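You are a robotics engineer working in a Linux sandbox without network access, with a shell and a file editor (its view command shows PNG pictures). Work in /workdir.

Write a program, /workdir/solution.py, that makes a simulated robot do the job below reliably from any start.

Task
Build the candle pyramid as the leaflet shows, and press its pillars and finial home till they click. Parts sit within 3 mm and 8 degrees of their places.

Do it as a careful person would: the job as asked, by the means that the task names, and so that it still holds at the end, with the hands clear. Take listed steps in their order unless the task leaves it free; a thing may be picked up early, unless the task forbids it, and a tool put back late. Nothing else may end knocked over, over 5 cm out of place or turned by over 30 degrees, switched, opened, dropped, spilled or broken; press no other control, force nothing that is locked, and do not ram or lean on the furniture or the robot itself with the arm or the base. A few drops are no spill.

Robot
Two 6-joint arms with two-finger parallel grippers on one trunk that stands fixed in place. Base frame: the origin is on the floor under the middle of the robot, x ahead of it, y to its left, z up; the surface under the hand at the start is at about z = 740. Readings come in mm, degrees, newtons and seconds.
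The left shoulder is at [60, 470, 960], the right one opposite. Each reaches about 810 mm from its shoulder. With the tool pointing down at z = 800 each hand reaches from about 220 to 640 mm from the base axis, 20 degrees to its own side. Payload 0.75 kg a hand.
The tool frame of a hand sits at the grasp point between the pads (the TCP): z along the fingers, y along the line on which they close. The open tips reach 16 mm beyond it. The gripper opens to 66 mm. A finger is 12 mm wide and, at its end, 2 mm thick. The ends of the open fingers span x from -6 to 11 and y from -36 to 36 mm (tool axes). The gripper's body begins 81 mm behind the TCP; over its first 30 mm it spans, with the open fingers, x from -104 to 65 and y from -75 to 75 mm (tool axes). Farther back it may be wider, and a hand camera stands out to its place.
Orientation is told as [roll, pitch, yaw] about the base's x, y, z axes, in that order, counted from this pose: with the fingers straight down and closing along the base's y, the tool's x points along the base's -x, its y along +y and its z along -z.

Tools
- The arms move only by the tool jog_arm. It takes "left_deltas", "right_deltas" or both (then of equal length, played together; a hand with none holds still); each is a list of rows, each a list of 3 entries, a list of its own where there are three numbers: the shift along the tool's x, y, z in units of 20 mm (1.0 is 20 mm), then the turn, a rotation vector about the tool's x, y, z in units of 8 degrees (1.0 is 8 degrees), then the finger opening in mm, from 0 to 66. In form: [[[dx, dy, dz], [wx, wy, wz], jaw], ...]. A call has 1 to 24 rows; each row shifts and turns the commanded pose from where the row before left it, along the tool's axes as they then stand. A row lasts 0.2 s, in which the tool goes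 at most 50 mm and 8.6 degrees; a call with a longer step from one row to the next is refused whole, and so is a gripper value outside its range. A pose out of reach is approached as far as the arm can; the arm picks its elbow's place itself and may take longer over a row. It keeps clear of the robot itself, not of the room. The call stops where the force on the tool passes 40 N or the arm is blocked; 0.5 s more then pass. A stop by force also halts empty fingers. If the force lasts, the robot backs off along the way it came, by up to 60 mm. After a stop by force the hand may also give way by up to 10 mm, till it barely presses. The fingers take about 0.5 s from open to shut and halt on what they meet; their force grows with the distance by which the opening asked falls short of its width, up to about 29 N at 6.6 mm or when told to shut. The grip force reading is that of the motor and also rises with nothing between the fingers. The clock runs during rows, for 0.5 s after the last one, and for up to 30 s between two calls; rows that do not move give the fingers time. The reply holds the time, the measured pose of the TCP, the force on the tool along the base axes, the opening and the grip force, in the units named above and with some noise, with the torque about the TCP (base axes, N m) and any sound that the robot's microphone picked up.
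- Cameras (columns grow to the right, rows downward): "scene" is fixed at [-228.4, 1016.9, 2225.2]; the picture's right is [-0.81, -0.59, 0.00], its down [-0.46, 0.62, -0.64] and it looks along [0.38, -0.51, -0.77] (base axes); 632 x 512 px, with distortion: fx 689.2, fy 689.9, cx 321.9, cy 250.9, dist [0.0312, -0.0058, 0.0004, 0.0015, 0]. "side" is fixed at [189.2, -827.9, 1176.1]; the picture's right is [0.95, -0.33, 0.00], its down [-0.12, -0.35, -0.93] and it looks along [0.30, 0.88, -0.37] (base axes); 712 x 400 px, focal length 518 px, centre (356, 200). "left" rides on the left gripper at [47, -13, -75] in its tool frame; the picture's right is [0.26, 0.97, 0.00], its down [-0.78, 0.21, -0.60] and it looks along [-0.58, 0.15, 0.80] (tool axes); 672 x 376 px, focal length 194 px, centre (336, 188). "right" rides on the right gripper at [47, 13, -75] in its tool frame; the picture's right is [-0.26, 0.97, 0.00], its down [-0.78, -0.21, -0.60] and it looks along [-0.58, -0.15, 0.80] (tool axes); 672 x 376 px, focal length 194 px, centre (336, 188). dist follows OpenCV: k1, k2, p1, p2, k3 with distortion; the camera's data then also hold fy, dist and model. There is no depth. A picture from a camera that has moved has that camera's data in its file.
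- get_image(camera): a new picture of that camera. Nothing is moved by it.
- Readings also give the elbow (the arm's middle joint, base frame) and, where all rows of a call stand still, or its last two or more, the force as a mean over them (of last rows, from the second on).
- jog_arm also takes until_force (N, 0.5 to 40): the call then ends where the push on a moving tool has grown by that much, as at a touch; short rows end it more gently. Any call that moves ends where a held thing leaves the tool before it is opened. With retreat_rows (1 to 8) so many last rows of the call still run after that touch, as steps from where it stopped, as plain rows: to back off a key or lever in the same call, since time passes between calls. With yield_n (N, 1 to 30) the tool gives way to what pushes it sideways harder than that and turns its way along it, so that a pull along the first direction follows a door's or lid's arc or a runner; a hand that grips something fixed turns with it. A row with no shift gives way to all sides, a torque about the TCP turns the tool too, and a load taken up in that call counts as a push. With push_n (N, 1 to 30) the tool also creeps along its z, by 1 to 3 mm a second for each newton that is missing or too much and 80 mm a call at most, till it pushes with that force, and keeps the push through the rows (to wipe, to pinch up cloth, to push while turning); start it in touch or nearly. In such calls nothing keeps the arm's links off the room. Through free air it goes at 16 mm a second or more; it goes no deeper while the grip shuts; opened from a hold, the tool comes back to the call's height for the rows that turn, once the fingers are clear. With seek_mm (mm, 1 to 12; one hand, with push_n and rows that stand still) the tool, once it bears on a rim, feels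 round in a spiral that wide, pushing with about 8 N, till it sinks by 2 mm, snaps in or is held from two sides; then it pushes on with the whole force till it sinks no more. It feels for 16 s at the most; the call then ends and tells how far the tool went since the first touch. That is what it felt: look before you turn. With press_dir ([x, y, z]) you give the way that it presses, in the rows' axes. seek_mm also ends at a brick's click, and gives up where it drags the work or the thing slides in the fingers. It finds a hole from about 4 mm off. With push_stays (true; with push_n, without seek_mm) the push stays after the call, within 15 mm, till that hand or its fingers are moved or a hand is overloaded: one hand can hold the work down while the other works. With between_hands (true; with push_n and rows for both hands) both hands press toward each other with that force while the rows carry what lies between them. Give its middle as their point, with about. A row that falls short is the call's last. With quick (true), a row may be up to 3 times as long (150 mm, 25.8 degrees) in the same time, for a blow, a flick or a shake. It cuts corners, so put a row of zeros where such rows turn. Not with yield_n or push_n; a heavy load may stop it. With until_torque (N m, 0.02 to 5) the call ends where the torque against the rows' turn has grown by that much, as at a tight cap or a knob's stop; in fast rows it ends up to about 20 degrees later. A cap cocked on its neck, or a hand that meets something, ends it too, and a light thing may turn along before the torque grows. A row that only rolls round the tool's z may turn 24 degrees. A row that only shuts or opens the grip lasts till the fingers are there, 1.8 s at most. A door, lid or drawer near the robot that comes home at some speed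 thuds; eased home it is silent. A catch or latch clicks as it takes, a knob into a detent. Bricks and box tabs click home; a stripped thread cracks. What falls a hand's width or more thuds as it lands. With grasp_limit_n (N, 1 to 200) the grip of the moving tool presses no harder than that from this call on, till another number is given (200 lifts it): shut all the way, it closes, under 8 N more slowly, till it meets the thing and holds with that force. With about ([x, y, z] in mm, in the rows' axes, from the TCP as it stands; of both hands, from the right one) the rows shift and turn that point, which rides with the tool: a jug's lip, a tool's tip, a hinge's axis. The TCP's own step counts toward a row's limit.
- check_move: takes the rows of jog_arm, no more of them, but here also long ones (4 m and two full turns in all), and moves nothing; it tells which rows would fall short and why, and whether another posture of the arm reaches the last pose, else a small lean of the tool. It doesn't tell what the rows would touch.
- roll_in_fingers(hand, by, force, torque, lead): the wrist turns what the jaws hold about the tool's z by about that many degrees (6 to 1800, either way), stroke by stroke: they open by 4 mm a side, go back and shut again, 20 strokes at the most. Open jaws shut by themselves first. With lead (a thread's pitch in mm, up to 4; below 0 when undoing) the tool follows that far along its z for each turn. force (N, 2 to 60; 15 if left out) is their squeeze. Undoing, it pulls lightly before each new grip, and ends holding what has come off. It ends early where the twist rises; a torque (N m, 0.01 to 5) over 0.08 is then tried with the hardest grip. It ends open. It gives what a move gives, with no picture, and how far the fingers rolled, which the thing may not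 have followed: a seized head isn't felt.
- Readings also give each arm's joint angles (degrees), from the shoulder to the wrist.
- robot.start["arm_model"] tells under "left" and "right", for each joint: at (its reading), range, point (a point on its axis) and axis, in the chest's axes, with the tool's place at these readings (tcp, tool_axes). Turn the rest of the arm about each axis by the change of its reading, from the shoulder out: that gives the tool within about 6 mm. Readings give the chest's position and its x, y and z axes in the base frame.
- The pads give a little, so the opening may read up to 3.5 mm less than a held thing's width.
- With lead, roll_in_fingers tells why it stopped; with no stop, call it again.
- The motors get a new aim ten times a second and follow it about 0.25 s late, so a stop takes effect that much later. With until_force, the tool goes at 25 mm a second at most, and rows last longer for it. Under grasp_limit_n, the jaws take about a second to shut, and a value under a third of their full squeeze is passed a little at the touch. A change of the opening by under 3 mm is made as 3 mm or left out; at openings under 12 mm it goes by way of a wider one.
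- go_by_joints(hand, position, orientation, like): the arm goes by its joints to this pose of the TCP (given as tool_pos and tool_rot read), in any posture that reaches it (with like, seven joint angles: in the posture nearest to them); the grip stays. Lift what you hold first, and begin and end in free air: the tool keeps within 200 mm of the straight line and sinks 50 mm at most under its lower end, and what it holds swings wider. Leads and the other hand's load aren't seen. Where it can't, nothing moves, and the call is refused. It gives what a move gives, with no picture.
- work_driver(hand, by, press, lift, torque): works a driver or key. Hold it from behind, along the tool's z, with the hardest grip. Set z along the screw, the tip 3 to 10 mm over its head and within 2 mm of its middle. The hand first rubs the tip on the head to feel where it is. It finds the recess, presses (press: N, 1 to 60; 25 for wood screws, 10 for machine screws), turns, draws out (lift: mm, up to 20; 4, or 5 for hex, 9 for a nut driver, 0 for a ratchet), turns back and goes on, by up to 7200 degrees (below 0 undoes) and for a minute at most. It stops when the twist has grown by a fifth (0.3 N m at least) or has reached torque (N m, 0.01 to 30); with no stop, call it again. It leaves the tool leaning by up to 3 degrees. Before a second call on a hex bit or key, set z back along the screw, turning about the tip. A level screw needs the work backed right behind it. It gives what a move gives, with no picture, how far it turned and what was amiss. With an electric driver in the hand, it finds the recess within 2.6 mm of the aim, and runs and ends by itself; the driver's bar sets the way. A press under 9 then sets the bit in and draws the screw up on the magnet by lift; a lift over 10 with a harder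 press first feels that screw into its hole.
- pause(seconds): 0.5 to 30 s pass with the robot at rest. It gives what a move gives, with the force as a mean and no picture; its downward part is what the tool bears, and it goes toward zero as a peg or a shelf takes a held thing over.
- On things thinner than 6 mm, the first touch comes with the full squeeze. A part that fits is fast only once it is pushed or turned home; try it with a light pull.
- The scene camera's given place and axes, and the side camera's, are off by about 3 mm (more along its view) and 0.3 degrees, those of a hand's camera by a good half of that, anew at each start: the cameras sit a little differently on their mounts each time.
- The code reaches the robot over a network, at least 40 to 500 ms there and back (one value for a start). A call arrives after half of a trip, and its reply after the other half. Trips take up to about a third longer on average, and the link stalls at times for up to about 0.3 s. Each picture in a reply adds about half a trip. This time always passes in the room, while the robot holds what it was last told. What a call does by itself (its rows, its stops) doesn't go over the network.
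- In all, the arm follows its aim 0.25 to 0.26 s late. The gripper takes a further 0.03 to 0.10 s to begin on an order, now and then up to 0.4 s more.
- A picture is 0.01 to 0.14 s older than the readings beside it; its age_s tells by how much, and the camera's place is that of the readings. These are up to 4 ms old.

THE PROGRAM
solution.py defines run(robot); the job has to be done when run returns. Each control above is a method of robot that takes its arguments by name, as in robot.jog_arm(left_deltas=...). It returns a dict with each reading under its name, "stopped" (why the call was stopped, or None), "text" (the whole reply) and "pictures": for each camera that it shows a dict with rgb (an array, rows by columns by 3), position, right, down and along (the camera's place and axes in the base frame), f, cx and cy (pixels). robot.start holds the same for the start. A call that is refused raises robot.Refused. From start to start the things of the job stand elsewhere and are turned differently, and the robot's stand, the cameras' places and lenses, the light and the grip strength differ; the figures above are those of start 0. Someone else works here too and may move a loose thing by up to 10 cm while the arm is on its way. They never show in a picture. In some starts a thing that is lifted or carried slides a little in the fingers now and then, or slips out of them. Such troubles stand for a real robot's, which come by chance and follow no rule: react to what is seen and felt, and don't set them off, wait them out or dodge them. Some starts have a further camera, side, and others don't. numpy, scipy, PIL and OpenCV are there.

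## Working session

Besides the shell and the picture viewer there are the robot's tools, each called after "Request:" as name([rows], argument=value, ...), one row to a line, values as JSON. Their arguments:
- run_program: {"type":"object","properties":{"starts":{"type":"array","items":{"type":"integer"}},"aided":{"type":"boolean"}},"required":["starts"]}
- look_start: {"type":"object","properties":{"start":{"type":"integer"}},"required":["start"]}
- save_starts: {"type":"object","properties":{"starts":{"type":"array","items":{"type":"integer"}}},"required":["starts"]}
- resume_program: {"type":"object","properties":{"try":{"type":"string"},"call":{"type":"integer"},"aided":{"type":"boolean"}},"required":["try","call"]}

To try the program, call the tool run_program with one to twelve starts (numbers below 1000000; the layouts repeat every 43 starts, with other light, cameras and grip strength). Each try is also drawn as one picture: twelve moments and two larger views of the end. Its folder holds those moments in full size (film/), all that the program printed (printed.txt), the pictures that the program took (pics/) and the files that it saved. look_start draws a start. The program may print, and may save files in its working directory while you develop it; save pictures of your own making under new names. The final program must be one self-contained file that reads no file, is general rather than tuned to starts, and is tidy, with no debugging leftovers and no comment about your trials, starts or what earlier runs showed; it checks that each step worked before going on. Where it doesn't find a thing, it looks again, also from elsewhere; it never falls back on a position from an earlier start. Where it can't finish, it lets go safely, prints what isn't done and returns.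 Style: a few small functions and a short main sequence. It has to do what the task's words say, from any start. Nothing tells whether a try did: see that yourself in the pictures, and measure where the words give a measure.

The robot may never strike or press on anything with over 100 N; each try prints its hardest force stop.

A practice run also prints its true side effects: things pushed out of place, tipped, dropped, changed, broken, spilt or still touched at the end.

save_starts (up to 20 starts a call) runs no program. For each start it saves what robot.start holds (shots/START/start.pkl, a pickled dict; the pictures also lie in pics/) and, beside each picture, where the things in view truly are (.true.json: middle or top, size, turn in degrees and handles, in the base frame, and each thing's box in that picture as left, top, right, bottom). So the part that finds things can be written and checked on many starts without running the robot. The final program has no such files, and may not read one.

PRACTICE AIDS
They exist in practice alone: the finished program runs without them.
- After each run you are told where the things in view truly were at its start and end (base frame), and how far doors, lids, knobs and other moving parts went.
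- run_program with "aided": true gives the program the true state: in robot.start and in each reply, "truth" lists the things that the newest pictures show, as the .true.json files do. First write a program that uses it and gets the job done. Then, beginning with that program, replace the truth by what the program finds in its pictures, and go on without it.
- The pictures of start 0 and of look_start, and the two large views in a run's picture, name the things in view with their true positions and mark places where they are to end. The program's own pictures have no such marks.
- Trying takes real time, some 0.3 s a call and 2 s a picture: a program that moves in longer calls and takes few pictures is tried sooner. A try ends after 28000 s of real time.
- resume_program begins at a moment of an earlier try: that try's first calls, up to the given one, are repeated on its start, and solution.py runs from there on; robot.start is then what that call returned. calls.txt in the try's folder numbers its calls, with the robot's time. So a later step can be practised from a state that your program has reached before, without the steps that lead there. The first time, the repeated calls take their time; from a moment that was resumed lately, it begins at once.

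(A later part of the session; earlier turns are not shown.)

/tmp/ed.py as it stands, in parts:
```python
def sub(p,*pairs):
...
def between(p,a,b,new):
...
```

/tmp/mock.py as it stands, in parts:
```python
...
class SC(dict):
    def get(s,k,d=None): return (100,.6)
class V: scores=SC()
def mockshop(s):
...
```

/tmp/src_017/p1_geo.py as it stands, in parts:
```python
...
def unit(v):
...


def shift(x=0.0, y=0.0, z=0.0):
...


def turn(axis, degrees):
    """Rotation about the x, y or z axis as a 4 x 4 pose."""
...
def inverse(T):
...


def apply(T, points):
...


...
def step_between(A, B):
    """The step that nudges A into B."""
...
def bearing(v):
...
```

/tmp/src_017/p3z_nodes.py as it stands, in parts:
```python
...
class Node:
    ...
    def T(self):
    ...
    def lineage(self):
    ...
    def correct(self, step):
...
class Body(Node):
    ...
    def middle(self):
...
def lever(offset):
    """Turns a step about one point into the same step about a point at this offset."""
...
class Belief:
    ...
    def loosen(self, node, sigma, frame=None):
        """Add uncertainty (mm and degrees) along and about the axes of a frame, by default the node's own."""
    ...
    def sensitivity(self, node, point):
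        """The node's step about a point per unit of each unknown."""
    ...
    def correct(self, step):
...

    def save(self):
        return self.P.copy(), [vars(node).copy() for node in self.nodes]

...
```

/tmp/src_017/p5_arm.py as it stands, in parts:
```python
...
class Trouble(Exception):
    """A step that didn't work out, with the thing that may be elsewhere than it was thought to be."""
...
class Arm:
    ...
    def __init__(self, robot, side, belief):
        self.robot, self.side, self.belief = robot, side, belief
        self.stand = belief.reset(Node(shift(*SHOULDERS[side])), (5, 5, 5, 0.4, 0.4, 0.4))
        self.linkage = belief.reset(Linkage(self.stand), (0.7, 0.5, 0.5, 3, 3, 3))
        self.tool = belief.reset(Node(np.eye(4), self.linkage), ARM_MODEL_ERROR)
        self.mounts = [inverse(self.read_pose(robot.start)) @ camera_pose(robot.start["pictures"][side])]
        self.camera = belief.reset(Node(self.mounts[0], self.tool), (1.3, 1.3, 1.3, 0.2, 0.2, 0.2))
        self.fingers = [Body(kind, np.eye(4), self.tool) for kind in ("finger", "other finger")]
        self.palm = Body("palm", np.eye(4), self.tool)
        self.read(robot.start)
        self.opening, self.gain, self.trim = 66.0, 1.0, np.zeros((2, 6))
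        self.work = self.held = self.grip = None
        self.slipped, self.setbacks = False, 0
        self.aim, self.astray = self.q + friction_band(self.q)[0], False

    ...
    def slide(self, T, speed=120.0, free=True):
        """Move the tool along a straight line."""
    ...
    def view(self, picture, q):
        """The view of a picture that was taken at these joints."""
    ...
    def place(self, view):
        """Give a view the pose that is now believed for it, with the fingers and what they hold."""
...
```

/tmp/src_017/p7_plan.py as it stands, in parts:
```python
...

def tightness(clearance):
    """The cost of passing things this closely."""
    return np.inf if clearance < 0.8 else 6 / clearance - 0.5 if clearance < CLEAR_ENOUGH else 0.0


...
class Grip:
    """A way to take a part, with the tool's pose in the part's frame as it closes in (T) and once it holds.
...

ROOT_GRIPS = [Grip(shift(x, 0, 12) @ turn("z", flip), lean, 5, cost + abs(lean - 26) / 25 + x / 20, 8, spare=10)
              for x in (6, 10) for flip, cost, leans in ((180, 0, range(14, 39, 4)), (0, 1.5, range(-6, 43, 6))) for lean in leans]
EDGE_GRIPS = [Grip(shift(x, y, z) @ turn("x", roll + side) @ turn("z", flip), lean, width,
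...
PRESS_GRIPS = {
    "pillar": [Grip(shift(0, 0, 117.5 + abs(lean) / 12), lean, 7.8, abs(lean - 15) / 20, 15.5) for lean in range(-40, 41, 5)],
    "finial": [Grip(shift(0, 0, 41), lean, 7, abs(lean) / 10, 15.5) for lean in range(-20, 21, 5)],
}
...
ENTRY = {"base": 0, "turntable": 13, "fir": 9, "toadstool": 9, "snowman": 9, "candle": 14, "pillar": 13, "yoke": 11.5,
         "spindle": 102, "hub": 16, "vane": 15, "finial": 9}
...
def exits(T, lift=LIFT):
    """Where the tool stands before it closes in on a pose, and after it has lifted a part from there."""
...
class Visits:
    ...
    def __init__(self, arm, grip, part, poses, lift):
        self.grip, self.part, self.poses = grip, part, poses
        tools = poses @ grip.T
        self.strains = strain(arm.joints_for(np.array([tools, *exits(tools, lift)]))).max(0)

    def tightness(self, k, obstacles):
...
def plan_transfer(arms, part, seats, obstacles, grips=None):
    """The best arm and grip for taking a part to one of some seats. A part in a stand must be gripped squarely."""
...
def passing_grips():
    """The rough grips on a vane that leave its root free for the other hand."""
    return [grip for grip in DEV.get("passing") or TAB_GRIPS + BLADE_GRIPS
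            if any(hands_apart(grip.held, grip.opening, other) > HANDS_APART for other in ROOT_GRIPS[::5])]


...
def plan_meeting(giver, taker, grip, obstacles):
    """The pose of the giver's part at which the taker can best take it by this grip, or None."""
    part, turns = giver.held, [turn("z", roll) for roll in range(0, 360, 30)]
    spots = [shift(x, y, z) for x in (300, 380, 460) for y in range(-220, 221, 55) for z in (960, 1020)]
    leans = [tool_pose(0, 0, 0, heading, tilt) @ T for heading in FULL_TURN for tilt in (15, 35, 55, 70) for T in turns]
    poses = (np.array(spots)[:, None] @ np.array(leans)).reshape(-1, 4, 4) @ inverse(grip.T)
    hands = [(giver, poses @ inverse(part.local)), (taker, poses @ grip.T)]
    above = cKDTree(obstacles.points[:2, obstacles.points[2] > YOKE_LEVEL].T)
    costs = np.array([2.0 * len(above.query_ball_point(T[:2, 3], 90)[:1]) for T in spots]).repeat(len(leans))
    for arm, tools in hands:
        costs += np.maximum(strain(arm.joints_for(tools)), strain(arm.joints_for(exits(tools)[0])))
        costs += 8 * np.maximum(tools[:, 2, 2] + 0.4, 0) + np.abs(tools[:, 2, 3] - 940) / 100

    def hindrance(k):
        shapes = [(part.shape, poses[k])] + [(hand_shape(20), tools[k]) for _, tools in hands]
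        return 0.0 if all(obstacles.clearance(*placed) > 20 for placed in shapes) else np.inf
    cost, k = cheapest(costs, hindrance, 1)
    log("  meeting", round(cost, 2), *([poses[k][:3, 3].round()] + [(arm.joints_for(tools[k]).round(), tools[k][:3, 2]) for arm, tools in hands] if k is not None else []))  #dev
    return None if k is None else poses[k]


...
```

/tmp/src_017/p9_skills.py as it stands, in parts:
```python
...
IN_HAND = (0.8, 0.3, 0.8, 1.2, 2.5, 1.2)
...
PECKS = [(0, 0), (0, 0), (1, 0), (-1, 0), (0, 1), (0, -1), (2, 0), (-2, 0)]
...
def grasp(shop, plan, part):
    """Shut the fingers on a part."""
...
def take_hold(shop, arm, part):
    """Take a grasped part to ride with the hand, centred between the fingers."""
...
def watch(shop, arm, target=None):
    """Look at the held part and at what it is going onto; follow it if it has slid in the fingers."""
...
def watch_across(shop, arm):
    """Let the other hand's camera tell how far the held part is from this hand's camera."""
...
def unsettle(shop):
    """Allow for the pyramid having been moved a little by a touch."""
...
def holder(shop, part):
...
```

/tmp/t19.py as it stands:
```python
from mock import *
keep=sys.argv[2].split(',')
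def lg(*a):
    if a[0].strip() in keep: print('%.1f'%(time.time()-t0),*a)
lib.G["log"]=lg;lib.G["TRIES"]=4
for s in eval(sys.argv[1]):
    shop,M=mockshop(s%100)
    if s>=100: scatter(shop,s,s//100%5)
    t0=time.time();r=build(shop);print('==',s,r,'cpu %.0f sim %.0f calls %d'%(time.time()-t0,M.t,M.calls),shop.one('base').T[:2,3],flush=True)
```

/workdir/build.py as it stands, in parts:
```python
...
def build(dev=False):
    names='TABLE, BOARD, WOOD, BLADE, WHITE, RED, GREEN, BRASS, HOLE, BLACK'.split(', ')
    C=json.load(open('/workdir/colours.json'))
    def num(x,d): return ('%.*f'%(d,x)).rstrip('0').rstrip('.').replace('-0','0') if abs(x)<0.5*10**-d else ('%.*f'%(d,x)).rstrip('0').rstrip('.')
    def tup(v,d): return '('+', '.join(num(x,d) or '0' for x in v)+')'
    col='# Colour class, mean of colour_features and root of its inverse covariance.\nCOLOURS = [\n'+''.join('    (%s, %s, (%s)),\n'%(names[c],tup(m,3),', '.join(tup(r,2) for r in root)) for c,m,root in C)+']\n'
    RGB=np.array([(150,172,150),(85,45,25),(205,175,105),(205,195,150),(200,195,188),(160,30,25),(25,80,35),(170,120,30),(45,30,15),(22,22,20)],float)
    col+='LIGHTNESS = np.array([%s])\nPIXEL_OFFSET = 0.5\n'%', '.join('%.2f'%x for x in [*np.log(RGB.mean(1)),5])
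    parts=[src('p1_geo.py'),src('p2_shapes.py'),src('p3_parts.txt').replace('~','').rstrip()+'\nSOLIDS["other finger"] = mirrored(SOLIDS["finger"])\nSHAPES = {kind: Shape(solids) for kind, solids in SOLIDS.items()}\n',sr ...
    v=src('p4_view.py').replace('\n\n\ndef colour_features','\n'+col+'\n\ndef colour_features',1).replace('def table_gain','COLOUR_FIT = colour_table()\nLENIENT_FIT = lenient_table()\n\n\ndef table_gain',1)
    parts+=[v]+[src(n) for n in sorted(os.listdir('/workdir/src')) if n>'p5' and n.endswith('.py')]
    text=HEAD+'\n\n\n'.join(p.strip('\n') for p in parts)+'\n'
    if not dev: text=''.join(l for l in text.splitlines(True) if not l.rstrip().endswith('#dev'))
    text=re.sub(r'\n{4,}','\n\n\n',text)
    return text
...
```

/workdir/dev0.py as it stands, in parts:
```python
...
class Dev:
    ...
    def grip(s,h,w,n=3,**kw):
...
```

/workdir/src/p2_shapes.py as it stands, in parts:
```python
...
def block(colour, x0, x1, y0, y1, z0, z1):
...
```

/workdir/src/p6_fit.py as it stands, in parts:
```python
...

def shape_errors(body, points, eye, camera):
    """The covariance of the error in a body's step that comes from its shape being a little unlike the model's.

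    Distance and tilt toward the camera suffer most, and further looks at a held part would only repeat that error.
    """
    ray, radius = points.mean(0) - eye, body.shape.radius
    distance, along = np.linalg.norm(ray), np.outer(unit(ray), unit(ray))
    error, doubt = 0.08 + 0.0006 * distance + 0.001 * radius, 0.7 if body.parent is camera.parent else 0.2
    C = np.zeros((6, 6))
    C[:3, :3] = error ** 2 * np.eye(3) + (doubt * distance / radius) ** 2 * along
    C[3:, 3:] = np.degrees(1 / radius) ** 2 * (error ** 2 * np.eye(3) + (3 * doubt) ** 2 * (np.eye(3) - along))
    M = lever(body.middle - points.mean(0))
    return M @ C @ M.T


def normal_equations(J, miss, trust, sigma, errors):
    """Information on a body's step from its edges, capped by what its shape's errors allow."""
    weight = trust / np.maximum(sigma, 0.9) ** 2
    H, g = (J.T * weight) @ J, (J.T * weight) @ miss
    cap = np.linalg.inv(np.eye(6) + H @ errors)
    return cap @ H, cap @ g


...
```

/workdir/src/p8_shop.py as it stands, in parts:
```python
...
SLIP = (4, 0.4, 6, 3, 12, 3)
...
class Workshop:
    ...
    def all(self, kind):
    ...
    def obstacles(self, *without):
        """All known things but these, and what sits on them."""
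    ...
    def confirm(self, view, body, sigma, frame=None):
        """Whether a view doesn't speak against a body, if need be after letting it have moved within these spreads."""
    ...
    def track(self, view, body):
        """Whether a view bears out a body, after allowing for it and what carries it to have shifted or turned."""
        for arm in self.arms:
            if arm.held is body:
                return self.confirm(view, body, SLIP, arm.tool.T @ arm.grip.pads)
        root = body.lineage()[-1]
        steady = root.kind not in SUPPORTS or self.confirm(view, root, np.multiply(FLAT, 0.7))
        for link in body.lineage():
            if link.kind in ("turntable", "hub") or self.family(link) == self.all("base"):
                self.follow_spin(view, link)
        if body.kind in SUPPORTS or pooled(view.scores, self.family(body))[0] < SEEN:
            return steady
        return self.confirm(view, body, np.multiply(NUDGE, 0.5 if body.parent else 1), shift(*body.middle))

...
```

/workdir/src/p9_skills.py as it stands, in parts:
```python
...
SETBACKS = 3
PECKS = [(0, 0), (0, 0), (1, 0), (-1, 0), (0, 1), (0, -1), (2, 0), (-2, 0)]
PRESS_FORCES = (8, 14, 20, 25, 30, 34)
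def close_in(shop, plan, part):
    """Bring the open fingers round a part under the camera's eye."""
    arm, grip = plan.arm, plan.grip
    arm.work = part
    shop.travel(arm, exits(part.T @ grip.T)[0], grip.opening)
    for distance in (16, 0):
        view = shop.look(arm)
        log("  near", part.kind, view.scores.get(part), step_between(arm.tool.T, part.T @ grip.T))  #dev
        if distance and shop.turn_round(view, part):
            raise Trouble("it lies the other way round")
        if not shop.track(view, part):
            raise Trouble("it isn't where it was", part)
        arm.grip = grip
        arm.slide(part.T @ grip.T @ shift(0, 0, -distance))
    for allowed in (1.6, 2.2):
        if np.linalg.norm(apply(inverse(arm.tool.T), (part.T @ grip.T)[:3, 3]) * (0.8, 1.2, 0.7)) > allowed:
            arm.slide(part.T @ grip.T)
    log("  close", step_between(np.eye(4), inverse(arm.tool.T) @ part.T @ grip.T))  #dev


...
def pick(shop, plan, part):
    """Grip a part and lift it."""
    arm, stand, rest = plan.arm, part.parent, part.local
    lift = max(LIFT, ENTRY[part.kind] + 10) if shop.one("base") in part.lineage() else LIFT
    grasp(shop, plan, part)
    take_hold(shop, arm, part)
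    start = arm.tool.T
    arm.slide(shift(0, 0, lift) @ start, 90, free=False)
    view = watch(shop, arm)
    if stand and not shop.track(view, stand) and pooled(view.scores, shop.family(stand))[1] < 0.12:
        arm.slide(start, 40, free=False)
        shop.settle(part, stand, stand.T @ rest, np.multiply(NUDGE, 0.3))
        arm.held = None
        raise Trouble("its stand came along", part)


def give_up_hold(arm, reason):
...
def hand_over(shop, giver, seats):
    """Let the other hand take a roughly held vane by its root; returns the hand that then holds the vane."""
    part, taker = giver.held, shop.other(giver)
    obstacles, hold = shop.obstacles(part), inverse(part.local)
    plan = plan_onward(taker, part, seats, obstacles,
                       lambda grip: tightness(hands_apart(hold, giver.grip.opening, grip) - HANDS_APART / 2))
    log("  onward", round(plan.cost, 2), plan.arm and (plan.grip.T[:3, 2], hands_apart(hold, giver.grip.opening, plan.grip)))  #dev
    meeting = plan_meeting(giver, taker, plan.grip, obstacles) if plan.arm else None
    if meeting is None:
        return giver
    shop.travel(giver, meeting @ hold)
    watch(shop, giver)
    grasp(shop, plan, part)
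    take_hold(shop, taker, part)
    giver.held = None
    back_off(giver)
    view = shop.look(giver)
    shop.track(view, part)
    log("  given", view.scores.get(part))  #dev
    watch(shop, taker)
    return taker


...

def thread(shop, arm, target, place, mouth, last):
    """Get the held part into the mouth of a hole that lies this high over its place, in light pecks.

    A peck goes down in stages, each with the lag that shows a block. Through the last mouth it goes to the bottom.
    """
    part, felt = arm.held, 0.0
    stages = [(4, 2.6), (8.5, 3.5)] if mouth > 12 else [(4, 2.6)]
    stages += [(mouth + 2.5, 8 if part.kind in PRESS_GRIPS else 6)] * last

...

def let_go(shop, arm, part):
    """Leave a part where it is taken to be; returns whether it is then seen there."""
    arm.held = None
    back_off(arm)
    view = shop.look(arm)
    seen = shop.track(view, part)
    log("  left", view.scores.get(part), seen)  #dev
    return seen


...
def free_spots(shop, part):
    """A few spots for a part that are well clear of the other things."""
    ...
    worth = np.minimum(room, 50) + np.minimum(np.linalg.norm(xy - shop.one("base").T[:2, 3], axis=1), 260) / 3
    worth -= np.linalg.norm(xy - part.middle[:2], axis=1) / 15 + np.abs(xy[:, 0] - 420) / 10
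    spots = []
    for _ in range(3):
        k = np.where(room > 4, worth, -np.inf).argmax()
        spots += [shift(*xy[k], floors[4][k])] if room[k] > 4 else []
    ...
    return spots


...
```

```bash
cd /tmp; export OMP_NUM_THREADS=1 OPENBLAS_NUM_THREADS=1; python3 - <<'E'
from ed import *
between('p6_fit.py','def shape_errors','def normal_equations','''def shape_errors(body, points, eye, camera):
    """The covariance of the error in a body's step that comes from its shape being a little unlike the model's.

    Distance and tilt toward the camera suffer most. Each look at a part in the camera's own hand would repeat
    that error, so such a look tells little more than where in the picture the part's foot is.
    """
    own, radius = body.parent is camera.parent, body.shape.radius
    foot = apply(body.T, UP * body.shape.low[:, 2].min())
    pivot = points[np.argsort(np.linalg.norm(points - foot, axis=1))[:6 if own else None]].mean(0)
    distance, along = np.linalg.norm(pivot - eye), np.outer(unit(pivot - eye), unit(pivot - eye))
    error, doubt = 0.08 + 0.0006 * distance + 0.001 * radius, 0.2
    if isinstance(body.lineage()[-1], Body) is False:
        doubt = 0.7 if body.kind.endswith("finger") else 1.2 if own else 0.4
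    C = np.zeros((6, 6))
    C[:3, :3] = error ** 2 * np.eye(3) + (doubt * distance / radius) ** 2 * along
    C[3:, 3:] = np.degrees(1 / radius) ** 2 * (error ** 2 * np.eye(3) + (3 * doubt) ** 2 * (np.eye(3) - along))
    M = lever(body.middle - pivot)
    return M @ C @ M.T


''')
sub('p6_fit.py',('''    own, radius = body.parent is camera.parent, body.shape.radius
''','''    own, radius = body.parent is camera.parent and not body.kind.endswith("finger"), body.shape.radius
'''),('''    error, doubt = 0.08 + 0.0006 * distance + 0.001 * radius, 0.2
    if isinstance(body.lineage()[-1], Body) is False:
        doubt = 0.7 if body.kind.endswith("finger") else 1.2 if own else 0.4
''','''    error = 0.08 + 0.0006 * distance + 0.001 * radius
    doubt = 1.2 if own else 0.2 if isinstance(body.lineage()[-1], Body) else 0.5
'''))
sub('p3z_nodes.py',('''    def save(self):''','''    def measure(self, row, miss, sigma):
        """Correct the belief by one measured value, which changes with the unknowns as this row tells."""
        gain = self.P @ row / (row @ self.P @ row + sigma ** 2)
        self.P -= np.outer(gain, row @ self.P)
        self.correct(gain * miss)

    def save(self):'''))
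sub('p5_arm.py',('''        self.slipped, self.setbacks = False, 0
''','''        self.slipped, self.setbacks, self.failures = False, 0, []
'''))
sub('p7_plan.py',
('''ROOT_GRIPS = [Grip(shift(x, 0, 12) @ turn("z", flip), lean, 5, cost + abs(lean - 26) / 25 + x / 20, 8, spare=10)
              for x in (6, 10) for flip, cost, leans in ((180, 0, range(14, 39, 4)), (0, 1.5, range(-6, 43, 6))) for lean in leans]''',
'''ROOT_GRIPS = [Grip(shift(x, 0, 12), lean, 5, abs(lean - 14) / 25 + x / 20, 8, spare=10) for x in (6, 10) for lean in range(-6, 39, 4)]'''),
('DEV.get("passing") or ',''),
('''def tightness(clearance):''','''def reluctance(arm, tools):
    """The cost of tool poses that are like those at which the arm has lately failed to grip."""
    return sum(2.5 * (np.linalg.norm((tools - T)[..., :3, :] / (0.6, 0.6, 0.6, 50), axis=(-2, -1)) < 1) for T in arm.failures)


def tightness(clearance):'''),
('''*exits(tools, lift)]))).max(0)
''','''*exits(tools, lift)]))).max(0) + reluctance(arm, tools)
'''),
('''np.abs(tools[:, 2, 3] - 940) / 100
''','''np.abs(tools[:, 2, 3] - 940) / 100 + reluctance(arm, tools)
'''))
sub('p8_shop.py',('''        for arm in self.arms:
            if arm.held is body:
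                return self.confirm(view, body, SLIP, arm.tool.T @ arm.grip.pads)
''','''        for arm in self.arms:
            if arm.held is body:
                return self.confirm(view, body, SLIP if arm is view.arm else np.maximum(SLIP, 4), arm.tool.T @ arm.grip.pads)
'''))
sub('p9_skills.py',
('''PECKS = [(0, 0), (0, 0), (1, 0), (-1, 0), (0, 1), (0, -1), (2, 0), (-2, 0)]''','''PECKS = [(0, 0), (0, 0), (0, 0), (-1, 0), (1, 0), (0, 0), (0, 1), (0, -1), (-1.8, 0), (1.8, 0)]'''),
('''    arm.work = part
    shop.travel''','''    arm.work = part
    arm.failures.append(part.T @ grip.T)
    shop.travel'''),
('''        raise Trouble("its stand came along", part)
''','''        raise Trouble("its stand came along", part)
    arm.failures.clear()
'''),
('''    watch(shop, giver)
    grasp(shop, plan, part)
    take_hold(shop, taker, part)
''','''    watch(shop, giver)
    shop.belief.loosen(giver.tool, (3, 3, 3, 1, 1, 1))
    grasp(shop, plan, part)
    take_hold(shop, taker, part)
    shop.belief.loosen(part, np.multiply(IN_HAND, 1.5), taker.tool.T @ plan.grip.pads)
    taker.failures.clear()
'''),
('''    worth -= np.linalg.norm(xy - part.middle[:2], axis=1) / 15 + np.abs(xy[:, 0] - 420) / 10
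''','''    worth -= np.linalg.norm(xy - part.middle[:2], axis=1) / 15 + np.abs(xy[:, 0] - 420) / 10
    if arm := holder(shop, part):
        worth -= np.maximum(np.linalg.norm(xy - arm.stand.T[:2, 3], axis=1) - 460, 0) / 2
'''))
between('p9_skills.py','def thread(','def let_go','''def feel(shop, arm, target, mouth):
    """Use a blocked part's touch on the rim of its mouth to tell how far away its foot is; returns whether it is there."""
    part, belief = arm.held, shop.belief
    unsettle(shop)
    belief.loosen(part, (1.5, 0.3, 1.5, 0.5, 1.5, 0.5), arm.tool.T @ arm.grip.pads)
    belief.loosen(arm.tool, (0.5, 0.5, 0.5, 0.2, 0.2, 0.2))
    before = (inverse(mouth()) @ part.T)[:3, 3]  #dev
    watch(shop, arm, target)
    foot, gap = part.T[:3, 3] - UP * (part.kind == "vane") * ENTRY["vane"], (part.T - mouth())[2, 3]
    seen = (inverse(mouth()) @ part.T)[:3, 3]  #dev
    if -2.5 < gap < 4.5:
        belief.measure((belief.sensitivity(part, foot) - belief.sensitivity(target, foot))[2], -gap, 0.5)
    log("  FELT", part.kind, before, seen, (inverse(mouth()) @ part.T)[:3, 3], inverse(mouth())[:3, :3] @ unit(foot - arm.camera.T[:3, 3]))  #dev
    belief.loosen(arm.tool, (0.5, 0.5, 0.5, 0.2, 0.2, 0.2))
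    return -2.5 < gap < 4.5


def thread(shop, arm, target, place, height, last):
    """Get the held part into the mouth of a hole that lies this high over its place, in light pecks.

    A peck goes down in stages, each with the lag that shows a block. Through the last mouth it goes to the bottom.
    """
    part, on_rim = arm.held, True
    stages = [(4, 2.6), (8.5, 3.5)] if height > 12 else [(4, 2.6)]
    stages += [(height + 2.5, 8 if part.kind in PRESS_GRIPS else 6)] * last

    def mouth():
        return place() @ shift(0, 0, height)

    def move(aim, speed=80, free=False):
        """Move the part's foot to this offset from the mouth; returns by how much it misses that."""
        goal = shift(*aim) @ mouth()
        if np.linalg.norm((goal - part.T)[:2, 3]) > 12:
            raise Trouble("its place has moved")
        arm.slide(goal @ inverse(part.local), speed, free)
        log("  at", aim, step_between(goal, part.T), arm.force)  #dev
        return part.T[:3, 3] - goal[:3, 3]
    for peck, (ahead, across) in enumerate(PECKS):
        sight = unit((part.T[:3, 3] - arm.camera.T[:3, 3]) * [1, 1, 0])
        aim = ahead * sight + across * np.cross(UP, sight)
        for tries, rise in enumerate((8, 4, 3.6, 3.2, 3.2, 3.2)):
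            miss = move(aim + UP * rise, free=rise + height > ENTRY[part.kind])
            if tries < 2:
                watch(shop, arm, target)
                if not tries and (peck in (2, 5) or not on_rim and peck < 2):
                    watch_across(shop, arm)
                miss = (part.T - mouth())[:3, 3] - aim
            if tries and np.linalg.norm(miss[:2]) < 0.45 + 0.1 * tries:
                break
        if all(move(aim - UP * depth, 40)[2] < lag for depth, lag in stages):
            return
        log("  BLOCKED", part.kind, (ahead, across), round((part.T - mouth())[2, 3], 1))  #dev
        on_rim = feel(shop, arm, target, mouth)
    raise Trouble("it doesn't go in")


''')
E
sed -i 's/a.setbacks=0;/a.setbacks=0;a.failures=[];/' mock.py; grep -n "failures" t53.py; cat t53.py | head -20; python3 t19.py "[8,14,1]" "TROUBLE,rotor,handier,stand up,PASS,aside,PLAN vane,meeting,carry" 2>&1 | grep -A100 -m1 "vane\|==" | cut -c1-190
```

```text
from mock import *
for s in (259,260,266,269,271,272,276,278,285,289,293,295):
    shop=pickle.load(open(f'/workdir/runs/015_start{s}/ck25.pkl','rb'));b=shop.one('base');t=[x for x in truth(s) if x['name']=='pyramid base'][0]
    print(s,b.T[:2,3],'yaw %.0f'%bearing(b.T[:3,0]),'true',t['centre'][:2],t['yaw'],'spot',base_spot(shop))
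def ckshop(run,s,n):
    shop=pickle.load(open(f'/workdir/runs/{run}_start{s}/ck{n}.pkl','rb'));M=Mock(shop)
    for a in shop.arms:a.robot=M
    def look(arm): M.t+=.7;return V()
    shop.look=look
    return shop,M
_j=Arm.jog
for s in (259,295):
    shop,M=ckshop('015',s,25)
    def jog(a,aims):
        if a.held and len(aims)>4:
            ob=shop.obstacles(a.held)
            for k,q in enumerate(aims):
                T=a.pose_at(q-friction_band(q)[0]);B=T@a.held.local
                near=min((x for x in shop.bodies if x is not a.held),key=lambda x:Obstacles([x]).distance(a.held.shape,B))
                print('  row',k+1,q.round(),B[:3,3].round(),'tilt %.0f yaw %.0f'%(angle_between(B[:3,2],UP),bearing(B[:3,0])),'gap %.0f'%hand_clearance(a,T,ob),near.kind)
    t0=time.time();r=build(shop);print('==',s,r,'cpu %.0f sim %.0f calls %d'%(time.time()-t0,M.t,M.calls),shop.one('base').T[:2,3],flush=True)
                     ~~~~~^^^^^^
  File "/workdir/src/p9_skills.py", line 635, in build
    action(shop, subject)
    ~~~~~~^^^^^^^^^^^^^^^
  File "/workdir/src/p9_skills.py", line 524, in fit_part
    elif not any(take_next(shop, some) for some in (lying, [part for part in parts if part not in lying]) if some):
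             ~~~^^^^^^^^^^^^^^^^^^^^^^^^^^^^^^^^^^^^^^^^^^^^^^^^^^^^^^^^^^^^^^^^^^^^^^^^^^^^^^^^^^^^^^^^^^^^^^^^^^
  File "/workdir/src/p9_skills.py", line 524, in <genexpr>
    elif not any(take_next(shop, some) for some in (lying, [part for part in parts if part not in lying]) if some):
                 ~~~~~~~~~^^^^^^^^^^^^
  File "/workdir/src/p9_skills.py", line 482, in take_next
    pick(shop, plan, part)
    ~~~~^^^^^^^^^^^^^^^^^^
  File "/workdir/src/p9_skills.py", line 70, in pick
    view = watch(shop, arm)
  File "/workdir/src/p9_skills.py", line 91, in watch
    found = not arm.empty and (shop.track(view, part) or find_in_hand(shop, view, arm))
                               ~~~~~~~~~~^^^^^^^^^^^^
  File "/workdir/src/p8_shop.py", line 180, in track
    return self.confirm(view, body, SLIP if arm is view.arm else np.maximum(SLIP, 4), arm.tool.T @ arm.grip.pads)
                                                   ^^^^^^^^
AttributeError: 'V' object has no attribute 'arm'
```

```bash
cd /tmp; export OMP_NUM_THREADS=1 OPENBLAS_NUM_THREADS=1; python3 - <<'E'
from ed import *
sub('p9_skills.py',('''part.T[:3, 3] - UP * (part.kind == "vane") * ENTRY["vane"], (part''','''part.T[:3, 3], (part'''))
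E
sed -i 's/^class V: scores=SC()/class V: scores=SC();arm=None/' mock.py; python3 t19.py "[8,14,1]" "TROUBLE,rotor,handier,stand up,PASS,aside,PLAN vane,meeting" 2>&1 | cut -c1-190
```

```text
19.8 PLAN vane left 2.23 [ 6. -0. 12.] [ 0.24 -0.   -0.97] [ -7.  42.  82. -14.  53.  89.]
21.4 PLAN vane left 2.7 [ 6. -0. 12.] [-0.03  0.   -1.  ] [-20.  24. 115.   6.  40.  64.]
22.7 PLAN vane left 2.98 [ 6. -0. 12.] [-0.1   0.   -0.99] [-26.  20. 123.  11.  39.  54.]
24.1 PLAN vane left 4.21 [10. -0. 12.] [ 0.17 -0.   -0.98] [-10.  35.  95. -10.  47.  84.]
24.6 PLAN vane left 4.57 [10. -0. 12.] [ 0.17 -0.   -0.98] [-12.  29. 107. -11.  40.  84.]
24.9 PLAN vane left 4.76 [10. -0. 12.] [-0.1   0.   -0.99] [-31.  16. 131.  11.  35.  48.]
26.0   stand up 1.59 ('left', array([ 0.,  0., 31.]), array([-0.64,  0.01, -0.77]))
== 8 None cpu 27 sim 643 calls 308 [347.93 -17.95]
11.0 PLAN vane left 2.2 [ 6.  0. 12.] [ 0.17 -0.   -0.98] [  3.  53.  58.  -9.  70. 103.]
12.6 PLAN vane left 2.4 [ 6.  0. 12.] [ 0.1  -0.   -0.99] [  2.  43.  78.  -6.  60. 102.]
13.9 PLAN vane left 2.83 [ 6.  0. 12.] [-0.03 -0.   -1.  ] [-1. 35. 94.  4. 51. 94.]
14.9 PLAN vane left 2.93 [10.  0. 12.] [-0.03 -0.   -1.  ] [ -1.  28. 107.   4.  45.  93.]
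15.4 PLAN vane left 3.13 [10.  0. 12.] [ 0.1  -0.   -0.99] [  4.  23. 118.  -8.  41. 108.]
16.0 PLAN vane None inf
18.6 TROUBLE vane 6 no grip would do
18.6 PLAN vane None inf
21.0 TROUBLE vane 6 no grip would do
21.1 PLAN vane None inf
23.4 TROUBLE vane 6 no grip would do
23.4 PLAN vane None inf
25.8 TROUBLE vane 6 no grip would do
== 14 vane 6 cpu 26 sim 547 calls 265 [408.03  66.02]
10.8 PLAN vane None inf
13.2 PASS 10.11 ('left', 10, array([-0., -0., -9.]), array([ 0.24, -0.5 , -0.83]), 3)
13.7   meeting 0.63 [319. 167. 950.] (array([-26.,  23.,  95., -49.,  93., -44.]), array([-0.61, -0.51, -0.61])) (array([ 76.,  40.,  65., -49.,  35., -28.]), array([ 0.58,  0.58, -0.57]))
14.4 PLAN vane left 3.12 [10.  0. 12.] [ 0.44 -0.   -0.9 ] [ -2.  50.  68. -33.  66.  99.]
14.9 PLAN vane left 4.52 [10.  0. 12.] [-0.1  -0.   -0.99] [-19.  29. 105.   4.  50.  63.]
15.3 PLAN vane left 4.99 [10.  0. 12.] [-0.1  -0.   -0.99] [-17.  36.  93.   4.  56.  66.]
15.8 PLAN vane None inf
16.5   rotor -60 3.041456218008456
16.7 PLAN vane left 4.7 [10.  0. 12.] [-0.1  -0.   -0.99] [-15.  43.  79.   3.  63.  69.]
17.0 PLAN vane None inf
18.8 TROUBLE vane 6 no grip would do
18.9 PLAN vane None inf
20.6 TROUBLE vane 6 no grip would do
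20.6 PLAN vane None inf
22.3 TROUBLE vane 6 no grip would do
22.3 PLAN vane None inf
24.1 TROUBLE vane 6 no grip would do
== 1 vane 6 cpu 24 sim 589 calls 280 [413.93 -23.95]
```

```bash
cd /tmp; export OMP_NUM_THREADS=1 OPENBLAS_NUM_THREADS=1; cat > t63.py <<'E'
from mock import *
lib.G['log']=lambda *a:None
for s in eval(sys.argv[1]):
    shop,M=mockshop(s);L=shop.arms[1]
    for v in shop.all('vane'):
        ob=shop.obstacles(v);out=[]
        if v.parent and np.linalg.norm(v.T[:2,3]-(60,470))<520: continue
        for name in 'ROOT EDGE TAB BLADE END'.split():
            G=lib.G[name+'_GRIPS']
            out.append('%s %.1f'%(name,plan_transfer(shop.arms,v,[v.T],ob,G).cost))
        print(s,'stand' if v.parent else 'lying',v.T[:3,3].round(),'dist %.0f'%np.linalg.norm(v.T[:2,3]-(60,470)),'up',v.T[2,:3],'x %.0f'%bearing(v.T[:3,0]),*out,flush=True)
E
python3 t63.py "range(1,43)"
```

```text
1 lying [385. 414. 746.] dist 330 up [ 0.05 -0.96  0.27] x -150 ROOT inf EDGE 2.7 TAB 3.9 BLADE 8.7 END 4.2
1 stand [596. 375. 764.] dist 544 up [-0. -0.  1.] x -88 ROOT 1.7 EDGE inf TAB inf BLADE inf END 5.7
1 stand [644. 377. 764.] dist 591 up [-0. -0.  1.] x -88 ROOT 3.0 EDGE inf TAB inf BLADE inf END 4.7
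2 lying [673. 468. 745.] dist 613 up [ 0.06 -0.96  0.26] x 91 ROOT inf EDGE inf TAB 7.7 BLADE inf END inf
3 lying [590. 213. 753.] dist 589 up [-0.12 -0.68  0.72] x 63 ROOT inf EDGE inf TAB 9.0 BLADE inf END 3.5
3 lying [318. 465. 755.] dist 258 up [-0.11 -0.34  0.93] x -16 ROOT 1.2 EDGE 7.4 TAB inf BLADE inf END 3.8
3 stand [591. 469. 764.] dist 531 up [0. 0. 1.] x -92 ROOT 1.9 EDGE inf TAB inf BLADE inf END 7.2
4 lying [304. 532. 750.] dist 251 up [ 0.02 -0.86  0.52] x -97 ROOT inf EDGE 3.4 TAB 5.0 BLADE inf END 3.5
4 lying [618. 314. 750.] dist 579 up [-0.03 -0.94  0.33] x -164 ROOT inf EDGE 3.4 TAB inf BLADE inf END inf
4 stand [581. 527. 764.] dist 524 up [-0.  0.  1.] x -90 ROOT 1.9 EDGE inf TAB inf BLADE inf END 7.9
5 lying [350. 420. 747.] dist 294 up [ 0.13 -0.94  0.31] x -71 ROOT inf EDGE 2.5 TAB 5.0 BLADE 3.7 END 3.8
5 stand [588. 477. 764.] dist 528 up [-0.  0.  1.] x -92 ROOT 1.8 EDGE inf TAB inf BLADE inf END 7.5
5 stand [636. 475. 764.] dist 576 up [-0.  0.  1.] x -92 ROOT 2.1 EDGE inf TAB inf BLADE inf END 5.7
6 lying [376. 421. 753.] dist 320 up [-0.21 -0.64  0.74] x -126 ROOT inf EDGE 3.0 TAB 8.3 BLADE inf END 3.8
6 stand [583. 372. 764.] dist 532 up [-0.  0.  1.] x -84 ROOT 1.7 EDGE inf TAB inf BLADE inf END 6.2
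6 lying [633. 416. 747.] dist 575 up [ 0.18 -0.96 -0.2 ] x -46 ROOT inf EDGE 4.5 TAB 3.6 BLADE 0.3 END inf
7 lying [302. 514. 750.] dist 246 up [ 0.01 -0.85  0.53] x -69 ROOT inf EDGE 4.8 TAB 5.0 BLADE inf END 3.5
7 stand [582. 511. 764.] dist 524 up [-0.  0.  1.] x -90 ROOT 1.9 EDGE inf TAB inf BLADE inf END 7.3
9 lying [659. 368. 752.] dist 608 up [-0.12 -0.67  0.73] x 166 ROOT inf EDGE 5.9 TAB inf BLADE inf END 4.0
9 lying [642. 531. 743.] dist 585 up [ 0.17 -0.98  0.03] x -55 ROOT inf EDGE 3.1 TAB 5.6 BLADE 0.8 END inf
10 lying [347. 400. 753.] dist 295 up [ 0.04 -0.61  0.79] x 40 ROOT 3.2 EDGE 5.2 TAB 5.5 BLADE inf END 3.8
10 stand [585. 467. 764.] dist 525 up [0. 0. 1.] x -90 ROOT 1.8 EDGE inf TAB inf BLADE inf END 7.2
10 lying [653. 521. 744.] dist 596 up [ 0.2  -0.98  0.04] x -95 ROOT inf EDGE 4.7 TAB 10.1 BLADE inf END inf
11 lying [348. 286. 744.] dist 342 up [ 0.17 -0.99  0.02] x -103 ROOT inf EDGE 2.1 TAB 5.8 BLADE 6.6 END inf
11 lying [366. 439. 744.] dist 308 up [ 0.16 -0.99  0.02] x 83 ROOT inf EDGE 2.5 TAB 4.9 BLADE 1.1 END inf
11 stand [609. 469. 764.] dist 549 up [-0.  0.  1.] x -92 ROOT 1.9 EDGE inf TAB inf BLADE inf END 6.5
11 stand [657. 468. 764.] dist 597 up [-0.  0.  1.] x -92 ROOT 6.5 EDGE inf TAB inf BLADE inf END 5.0
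12 lying [281. 292. 747.] dist 284 up [ 0.15 -0.95  0.29] x -5 ROOT inf EDGE 1.7 TAB inf BLADE inf END 5.5
12 lying [606. 472. 747.] dist 546 up [ 0.14 -0.96  0.26] x -101 ROOT inf EDGE 2.5 TAB 4.0 BLADE inf END inf
13 stand [605. 476. 764.] dist 545 up [-0.  0.  1.] x -96 ROOT 1.9 EDGE inf TAB inf BLADE inf END 6.8
13 stand [653. 471. 764.] dist 593 up [-0.  0.  1.] x -96 ROOT 4.2 EDGE inf TAB inf BLADE inf END 5.2
14 stand [613. 473. 764.] dist 553 up [-0.  0.  1.] x -95 ROOT 1.9 EDGE inf TAB inf BLADE inf END 6.2
14 stand [661. 469. 764.] dist 601 up [-0.  0.  1.] x -95 ROOT inf EDGE inf TAB inf BLADE inf END 4.9
15 lying [351. 319. 743.] dist 328 up [ 0.17 -0.99  0.03] x 53 ROOT inf EDGE 2.3 TAB 6.2 BLADE inf END inf
15 stand [610. 381. 764.] dist 557 up [-0. -0.  1.] x -92 ROOT 1.8 EDGE inf TAB inf BLADE inf END 5.5
15 stand [658. 379. 764.] dist 605 up [-0. -0.  1.] x -92 ROOT inf EDGE inf TAB inf BLADE inf END 4.6
16 stand [603. 471. 764.] dist 543 up [-0.  0.  1.] x -92 ROOT 1.8 EDGE inf TAB inf BLADE inf END 6.7
16 stand [651. 469. 764.] dist 591 up [-0.  0.  1.] x -92 ROOT 4.5 EDGE inf TAB inf BLADE inf END 5.1
17 stand [576. 371. 764.] dist 525 up [-0. -0.  1.] x -85 ROOT 1.7 EDGE inf TAB inf BLADE inf END 6.4
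17 stand [624. 376. 764.] dist 572 up [-0. -0.  1.] x -85 ROOT 1.7 EDGE inf TAB inf BLADE inf END 5.3
18 lying [345. 304. 744.] dist 330 up [ 0.17 -0.99  0.02] x -98 ROOT inf EDGE 11.9 TAB 5.6 BLADE 7.6 END inf
18 stand [585. 359. 764.] dist 537 up [-0. -0.  1.] x -88 ROOT 1.7 EDGE inf TAB inf BLADE inf END 6.2
18 lying [666. 306. 752.] dist 628 up [-0.15 -0.64  0.75] x 87 ROOT inf EDGE inf TAB inf BLADE inf END 4.5
19 lying [619.  67. 747.] dist 690 up [ 0.14 -0.97  0.22] x 43 ROOT inf EDGE inf TAB 9.9 BLADE inf END 4.6
19 stand [576. 337. 764.] dist 533 up [-0. -0.  1.] x -83 ROOT 1.7 EDGE inf TAB inf BLADE inf END 5.7
19 stand [624. 343. 764.] dist 578 up [-0. -0.  1.] x -83 ROOT 1.7 EDGE inf TAB inf BLADE inf END 4.9
20 stand [607. 426. 764.] dist 548 up [-0.  0.  1.] x -94 ROOT 1.8 EDGE inf TAB inf BLADE inf END 6.3
20 stand [655. 423. 764.] dist 596 up [-0.  0.  1.] x -94 ROOT 6.0 EDGE inf TAB inf BLADE inf END 4.9
21 lying [507. 223. 746.] dist 511 up [ 0.14 -0.95  0.27] x 37 ROOT inf EDGE 2.1 TAB 5.2 BLADE inf END inf
22 lying [604. 451. 752.] dist 545 up [-0.09 -0.72  0.69] x -99 ROOT inf EDGE 4.4 TAB 7.1 BLADE inf END 3.8
22 lying [713. 146. 743.] dist 729 up [ 0.16 -0.99  0.03] x 158 ROOT inf EDGE 9.5 TAB inf BLADE inf END inf
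22 stand [683. 417. 764.] dist 625 up [ 0. -0.  1.] x -90 ROOT inf EDGE inf TAB inf BLADE inf END 4.5
24 lying [635. 419. 746.] dist 577 up [ 0.12 -0.92  0.37] x -146 ROOT inf EDGE 2.1 TAB 8.8 BLADE inf END inf
25 stand [591. 473. 764.] dist 531 up [-0.  0.  1.] x -89 ROOT 1.9 EDGE inf TAB inf BLADE inf END 6.9
25 lying [702. 432. 744.] dist 644 up [ 0.27 -0.96  0.04] x -136 ROOT inf EDGE 4.3 TAB inf BLADE inf END inf
26 lying [294. 417. 755.] dist 239 up [-0.1  -0.3   0.95] x -37 ROOT 1.3 EDGE 3.5 TAB 17.0 BLADE inf END 4.6
26 stand [606. 378. 764.] dist 554 up [-0. -0.  1.] x -95 ROOT 1.7 EDGE inf TAB inf BLADE inf END 6.4
27 stand [613. 358. 764.] dist 565 up [-0. -0.  1.] x -95 ROOT 1.7 EDGE inf TAB inf BLADE inf END 5.4
27 lying [673. 396. 750.] dist 617 up [ 0.03 -0.95  0.3 ] x -90 ROOT inf EDGE 3.5 TAB 2.1 BLADE inf END inf
28 lying [659. 228. 750.] dist 646 up [-0.01 -0.95  0.31] x 176 ROOT inf EDGE 3.3 TAB inf BLADE inf END inf
28 stand [627. 454. 764.] dist 567 up [ 0. -0.  1.] x -92 ROOT 1.8 EDGE inf TAB inf BLADE inf END 6.4
29 lying [401. 569. 752.] dist 355 up [-0.06 -0.76  0.65] x -122 ROOT inf EDGE 2.1 TAB 4.6 BLADE inf END 4.0
29 stand [596. 509. 764.] dist 537 up [-0.  0.  1.] x -93 ROOT 1.9 EDGE inf TAB inf BLADE inf END 6.1
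29 stand [644. 507. 764.] dist 585 up [-0.  0.  1.] x -93 ROOT 3.8 EDGE inf TAB inf BLADE inf END 4.8
30 stand [587. 480. 764.] dist 527 up [-0.  0.  1.] x -88 ROOT 1.8 EDGE inf TAB inf BLADE inf END 7.0
30 stand [635. 482. 764.] dist 575 up [-0.  0.  1.] x -88 ROOT 2.2 EDGE inf TAB inf BLADE inf END 5.4
31 stand [614. 489. 764.] dist 554 up [-0.  0.  1.] x -80 ROOT 1.7 EDGE inf TAB inf BLADE inf END 5.7
32 lying [363. 389. 755.] dist 313 up [-0.22 -0.45  0.87] x -117 ROOT 1.2 EDGE 3.9 TAB 11.6 BLADE inf END 4.6
32 stand [610. 375. 764.] dist 558 up [-0. -0.  1.] x -82 ROOT 1.7 EDGE inf TAB inf BLADE inf END 5.4
33 stand [585. 397. 764.] dist 530 up [ 0. -0.  1.] x -91 ROOT 1.8 EDGE inf TAB inf BLADE inf END 6.4
33 lying [667. 428. 743.] dist 608 up [ 0.2  -0.98  0.02] x -106 ROOT inf EDGE inf TAB 17.8 BLADE inf END inf
34 stand [586. 364. 764.] dist 537 up [-0. -0.  1.] x -90 ROOT 1.7 EDGE inf TAB inf BLADE inf END 6.3
34 stand [634. 364. 764.] dist 584 up [-0. -0.  1.] x -90 ROOT 2.2 EDGE inf TAB inf BLADE inf END 5.1
35 lying [305. 397. 749.] dist 256 up [ 0.02 -0.86  0.51] x -98 ROOT inf EDGE 3.5 TAB 4.8 BLADE inf END 3.5
35 lying [620. 499. 750.] dist 561 up [-0.09 -0.84  0.54] x 86 ROOT inf EDGE 4.1 TAB 4.9 BLADE inf END 3.6
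35 lying [423. 545. 754.] dist 371 up [ 0.04 -0.57  0.82] x -161 ROOT 12.6 EDGE 1.5 TAB 3.7 BLADE inf END 3.9
35 lying [303. 449. 753.] dist 244 up [-0.12 -0.67  0.73] x -17 ROOT 4.0 EDGE 4.8 TAB inf BLADE inf END 3.8
36 stand [591. 421. 764.] dist 533 up [-0. -0.  1.] x -86 ROOT 1.7 EDGE inf TAB inf BLADE inf END 6.3
37 stand [590. 413. 764.] dist 533 up [-0.  0.  1.] x -90 ROOT 1.8 EDGE inf TAB inf BLADE inf END 6.4
37 lying [658. 461. 743.] dist 598 up [ 0.24 -0.97  0.06] x -96 ROOT inf EDGE 4.9 TAB 20.1 BLADE inf END inf
38 stand [600. 349. 764.] dist 554 up [0. 0. 1.] x -97 ROOT 1.8 EDGE inf TAB inf BLADE inf END 6.1
38 stand [648. 343. 764.] dist 601 up [0. 0. 1.] x -97 ROOT inf EDGE inf TAB inf BLADE inf END 4.8
39 lying [293. 414. 747.] dist 239 up [ 0.14 -0.94  0.3 ] x -57 ROOT inf EDGE 2.5 TAB 6.3 BLADE 7.9 END 3.5
39 stand [595. 422. 764.] dist 537 up [-0.  0.  1.] x -92 ROOT 1.8 EDGE inf TAB inf BLADE inf END 7.6
40 lying [587. 465. 743.] dist 527 up [ 0.15 -0.99  0.03] x -50 ROOT inf EDGE 2.2 TAB 5.8 BLADE 1.3 END inf
40 lying [284. 192. 744.] dist 357 up [ 0.16 -0.99  0.01] x 73 ROOT inf EDGE 2.6 TAB 4.6 BLADE 1.2 END inf
41 stand [584. 358. 764.] dist 536 up [-0.  0.  1.] x -88 ROOT 1.7 EDGE inf TAB inf BLADE inf END 6.4
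42 stand [611. 415. 764.] dist 554 up [-0.  0.  1.] x -97 ROOT 1.8 EDGE inf TAB inf BLADE inf END 6.2
```

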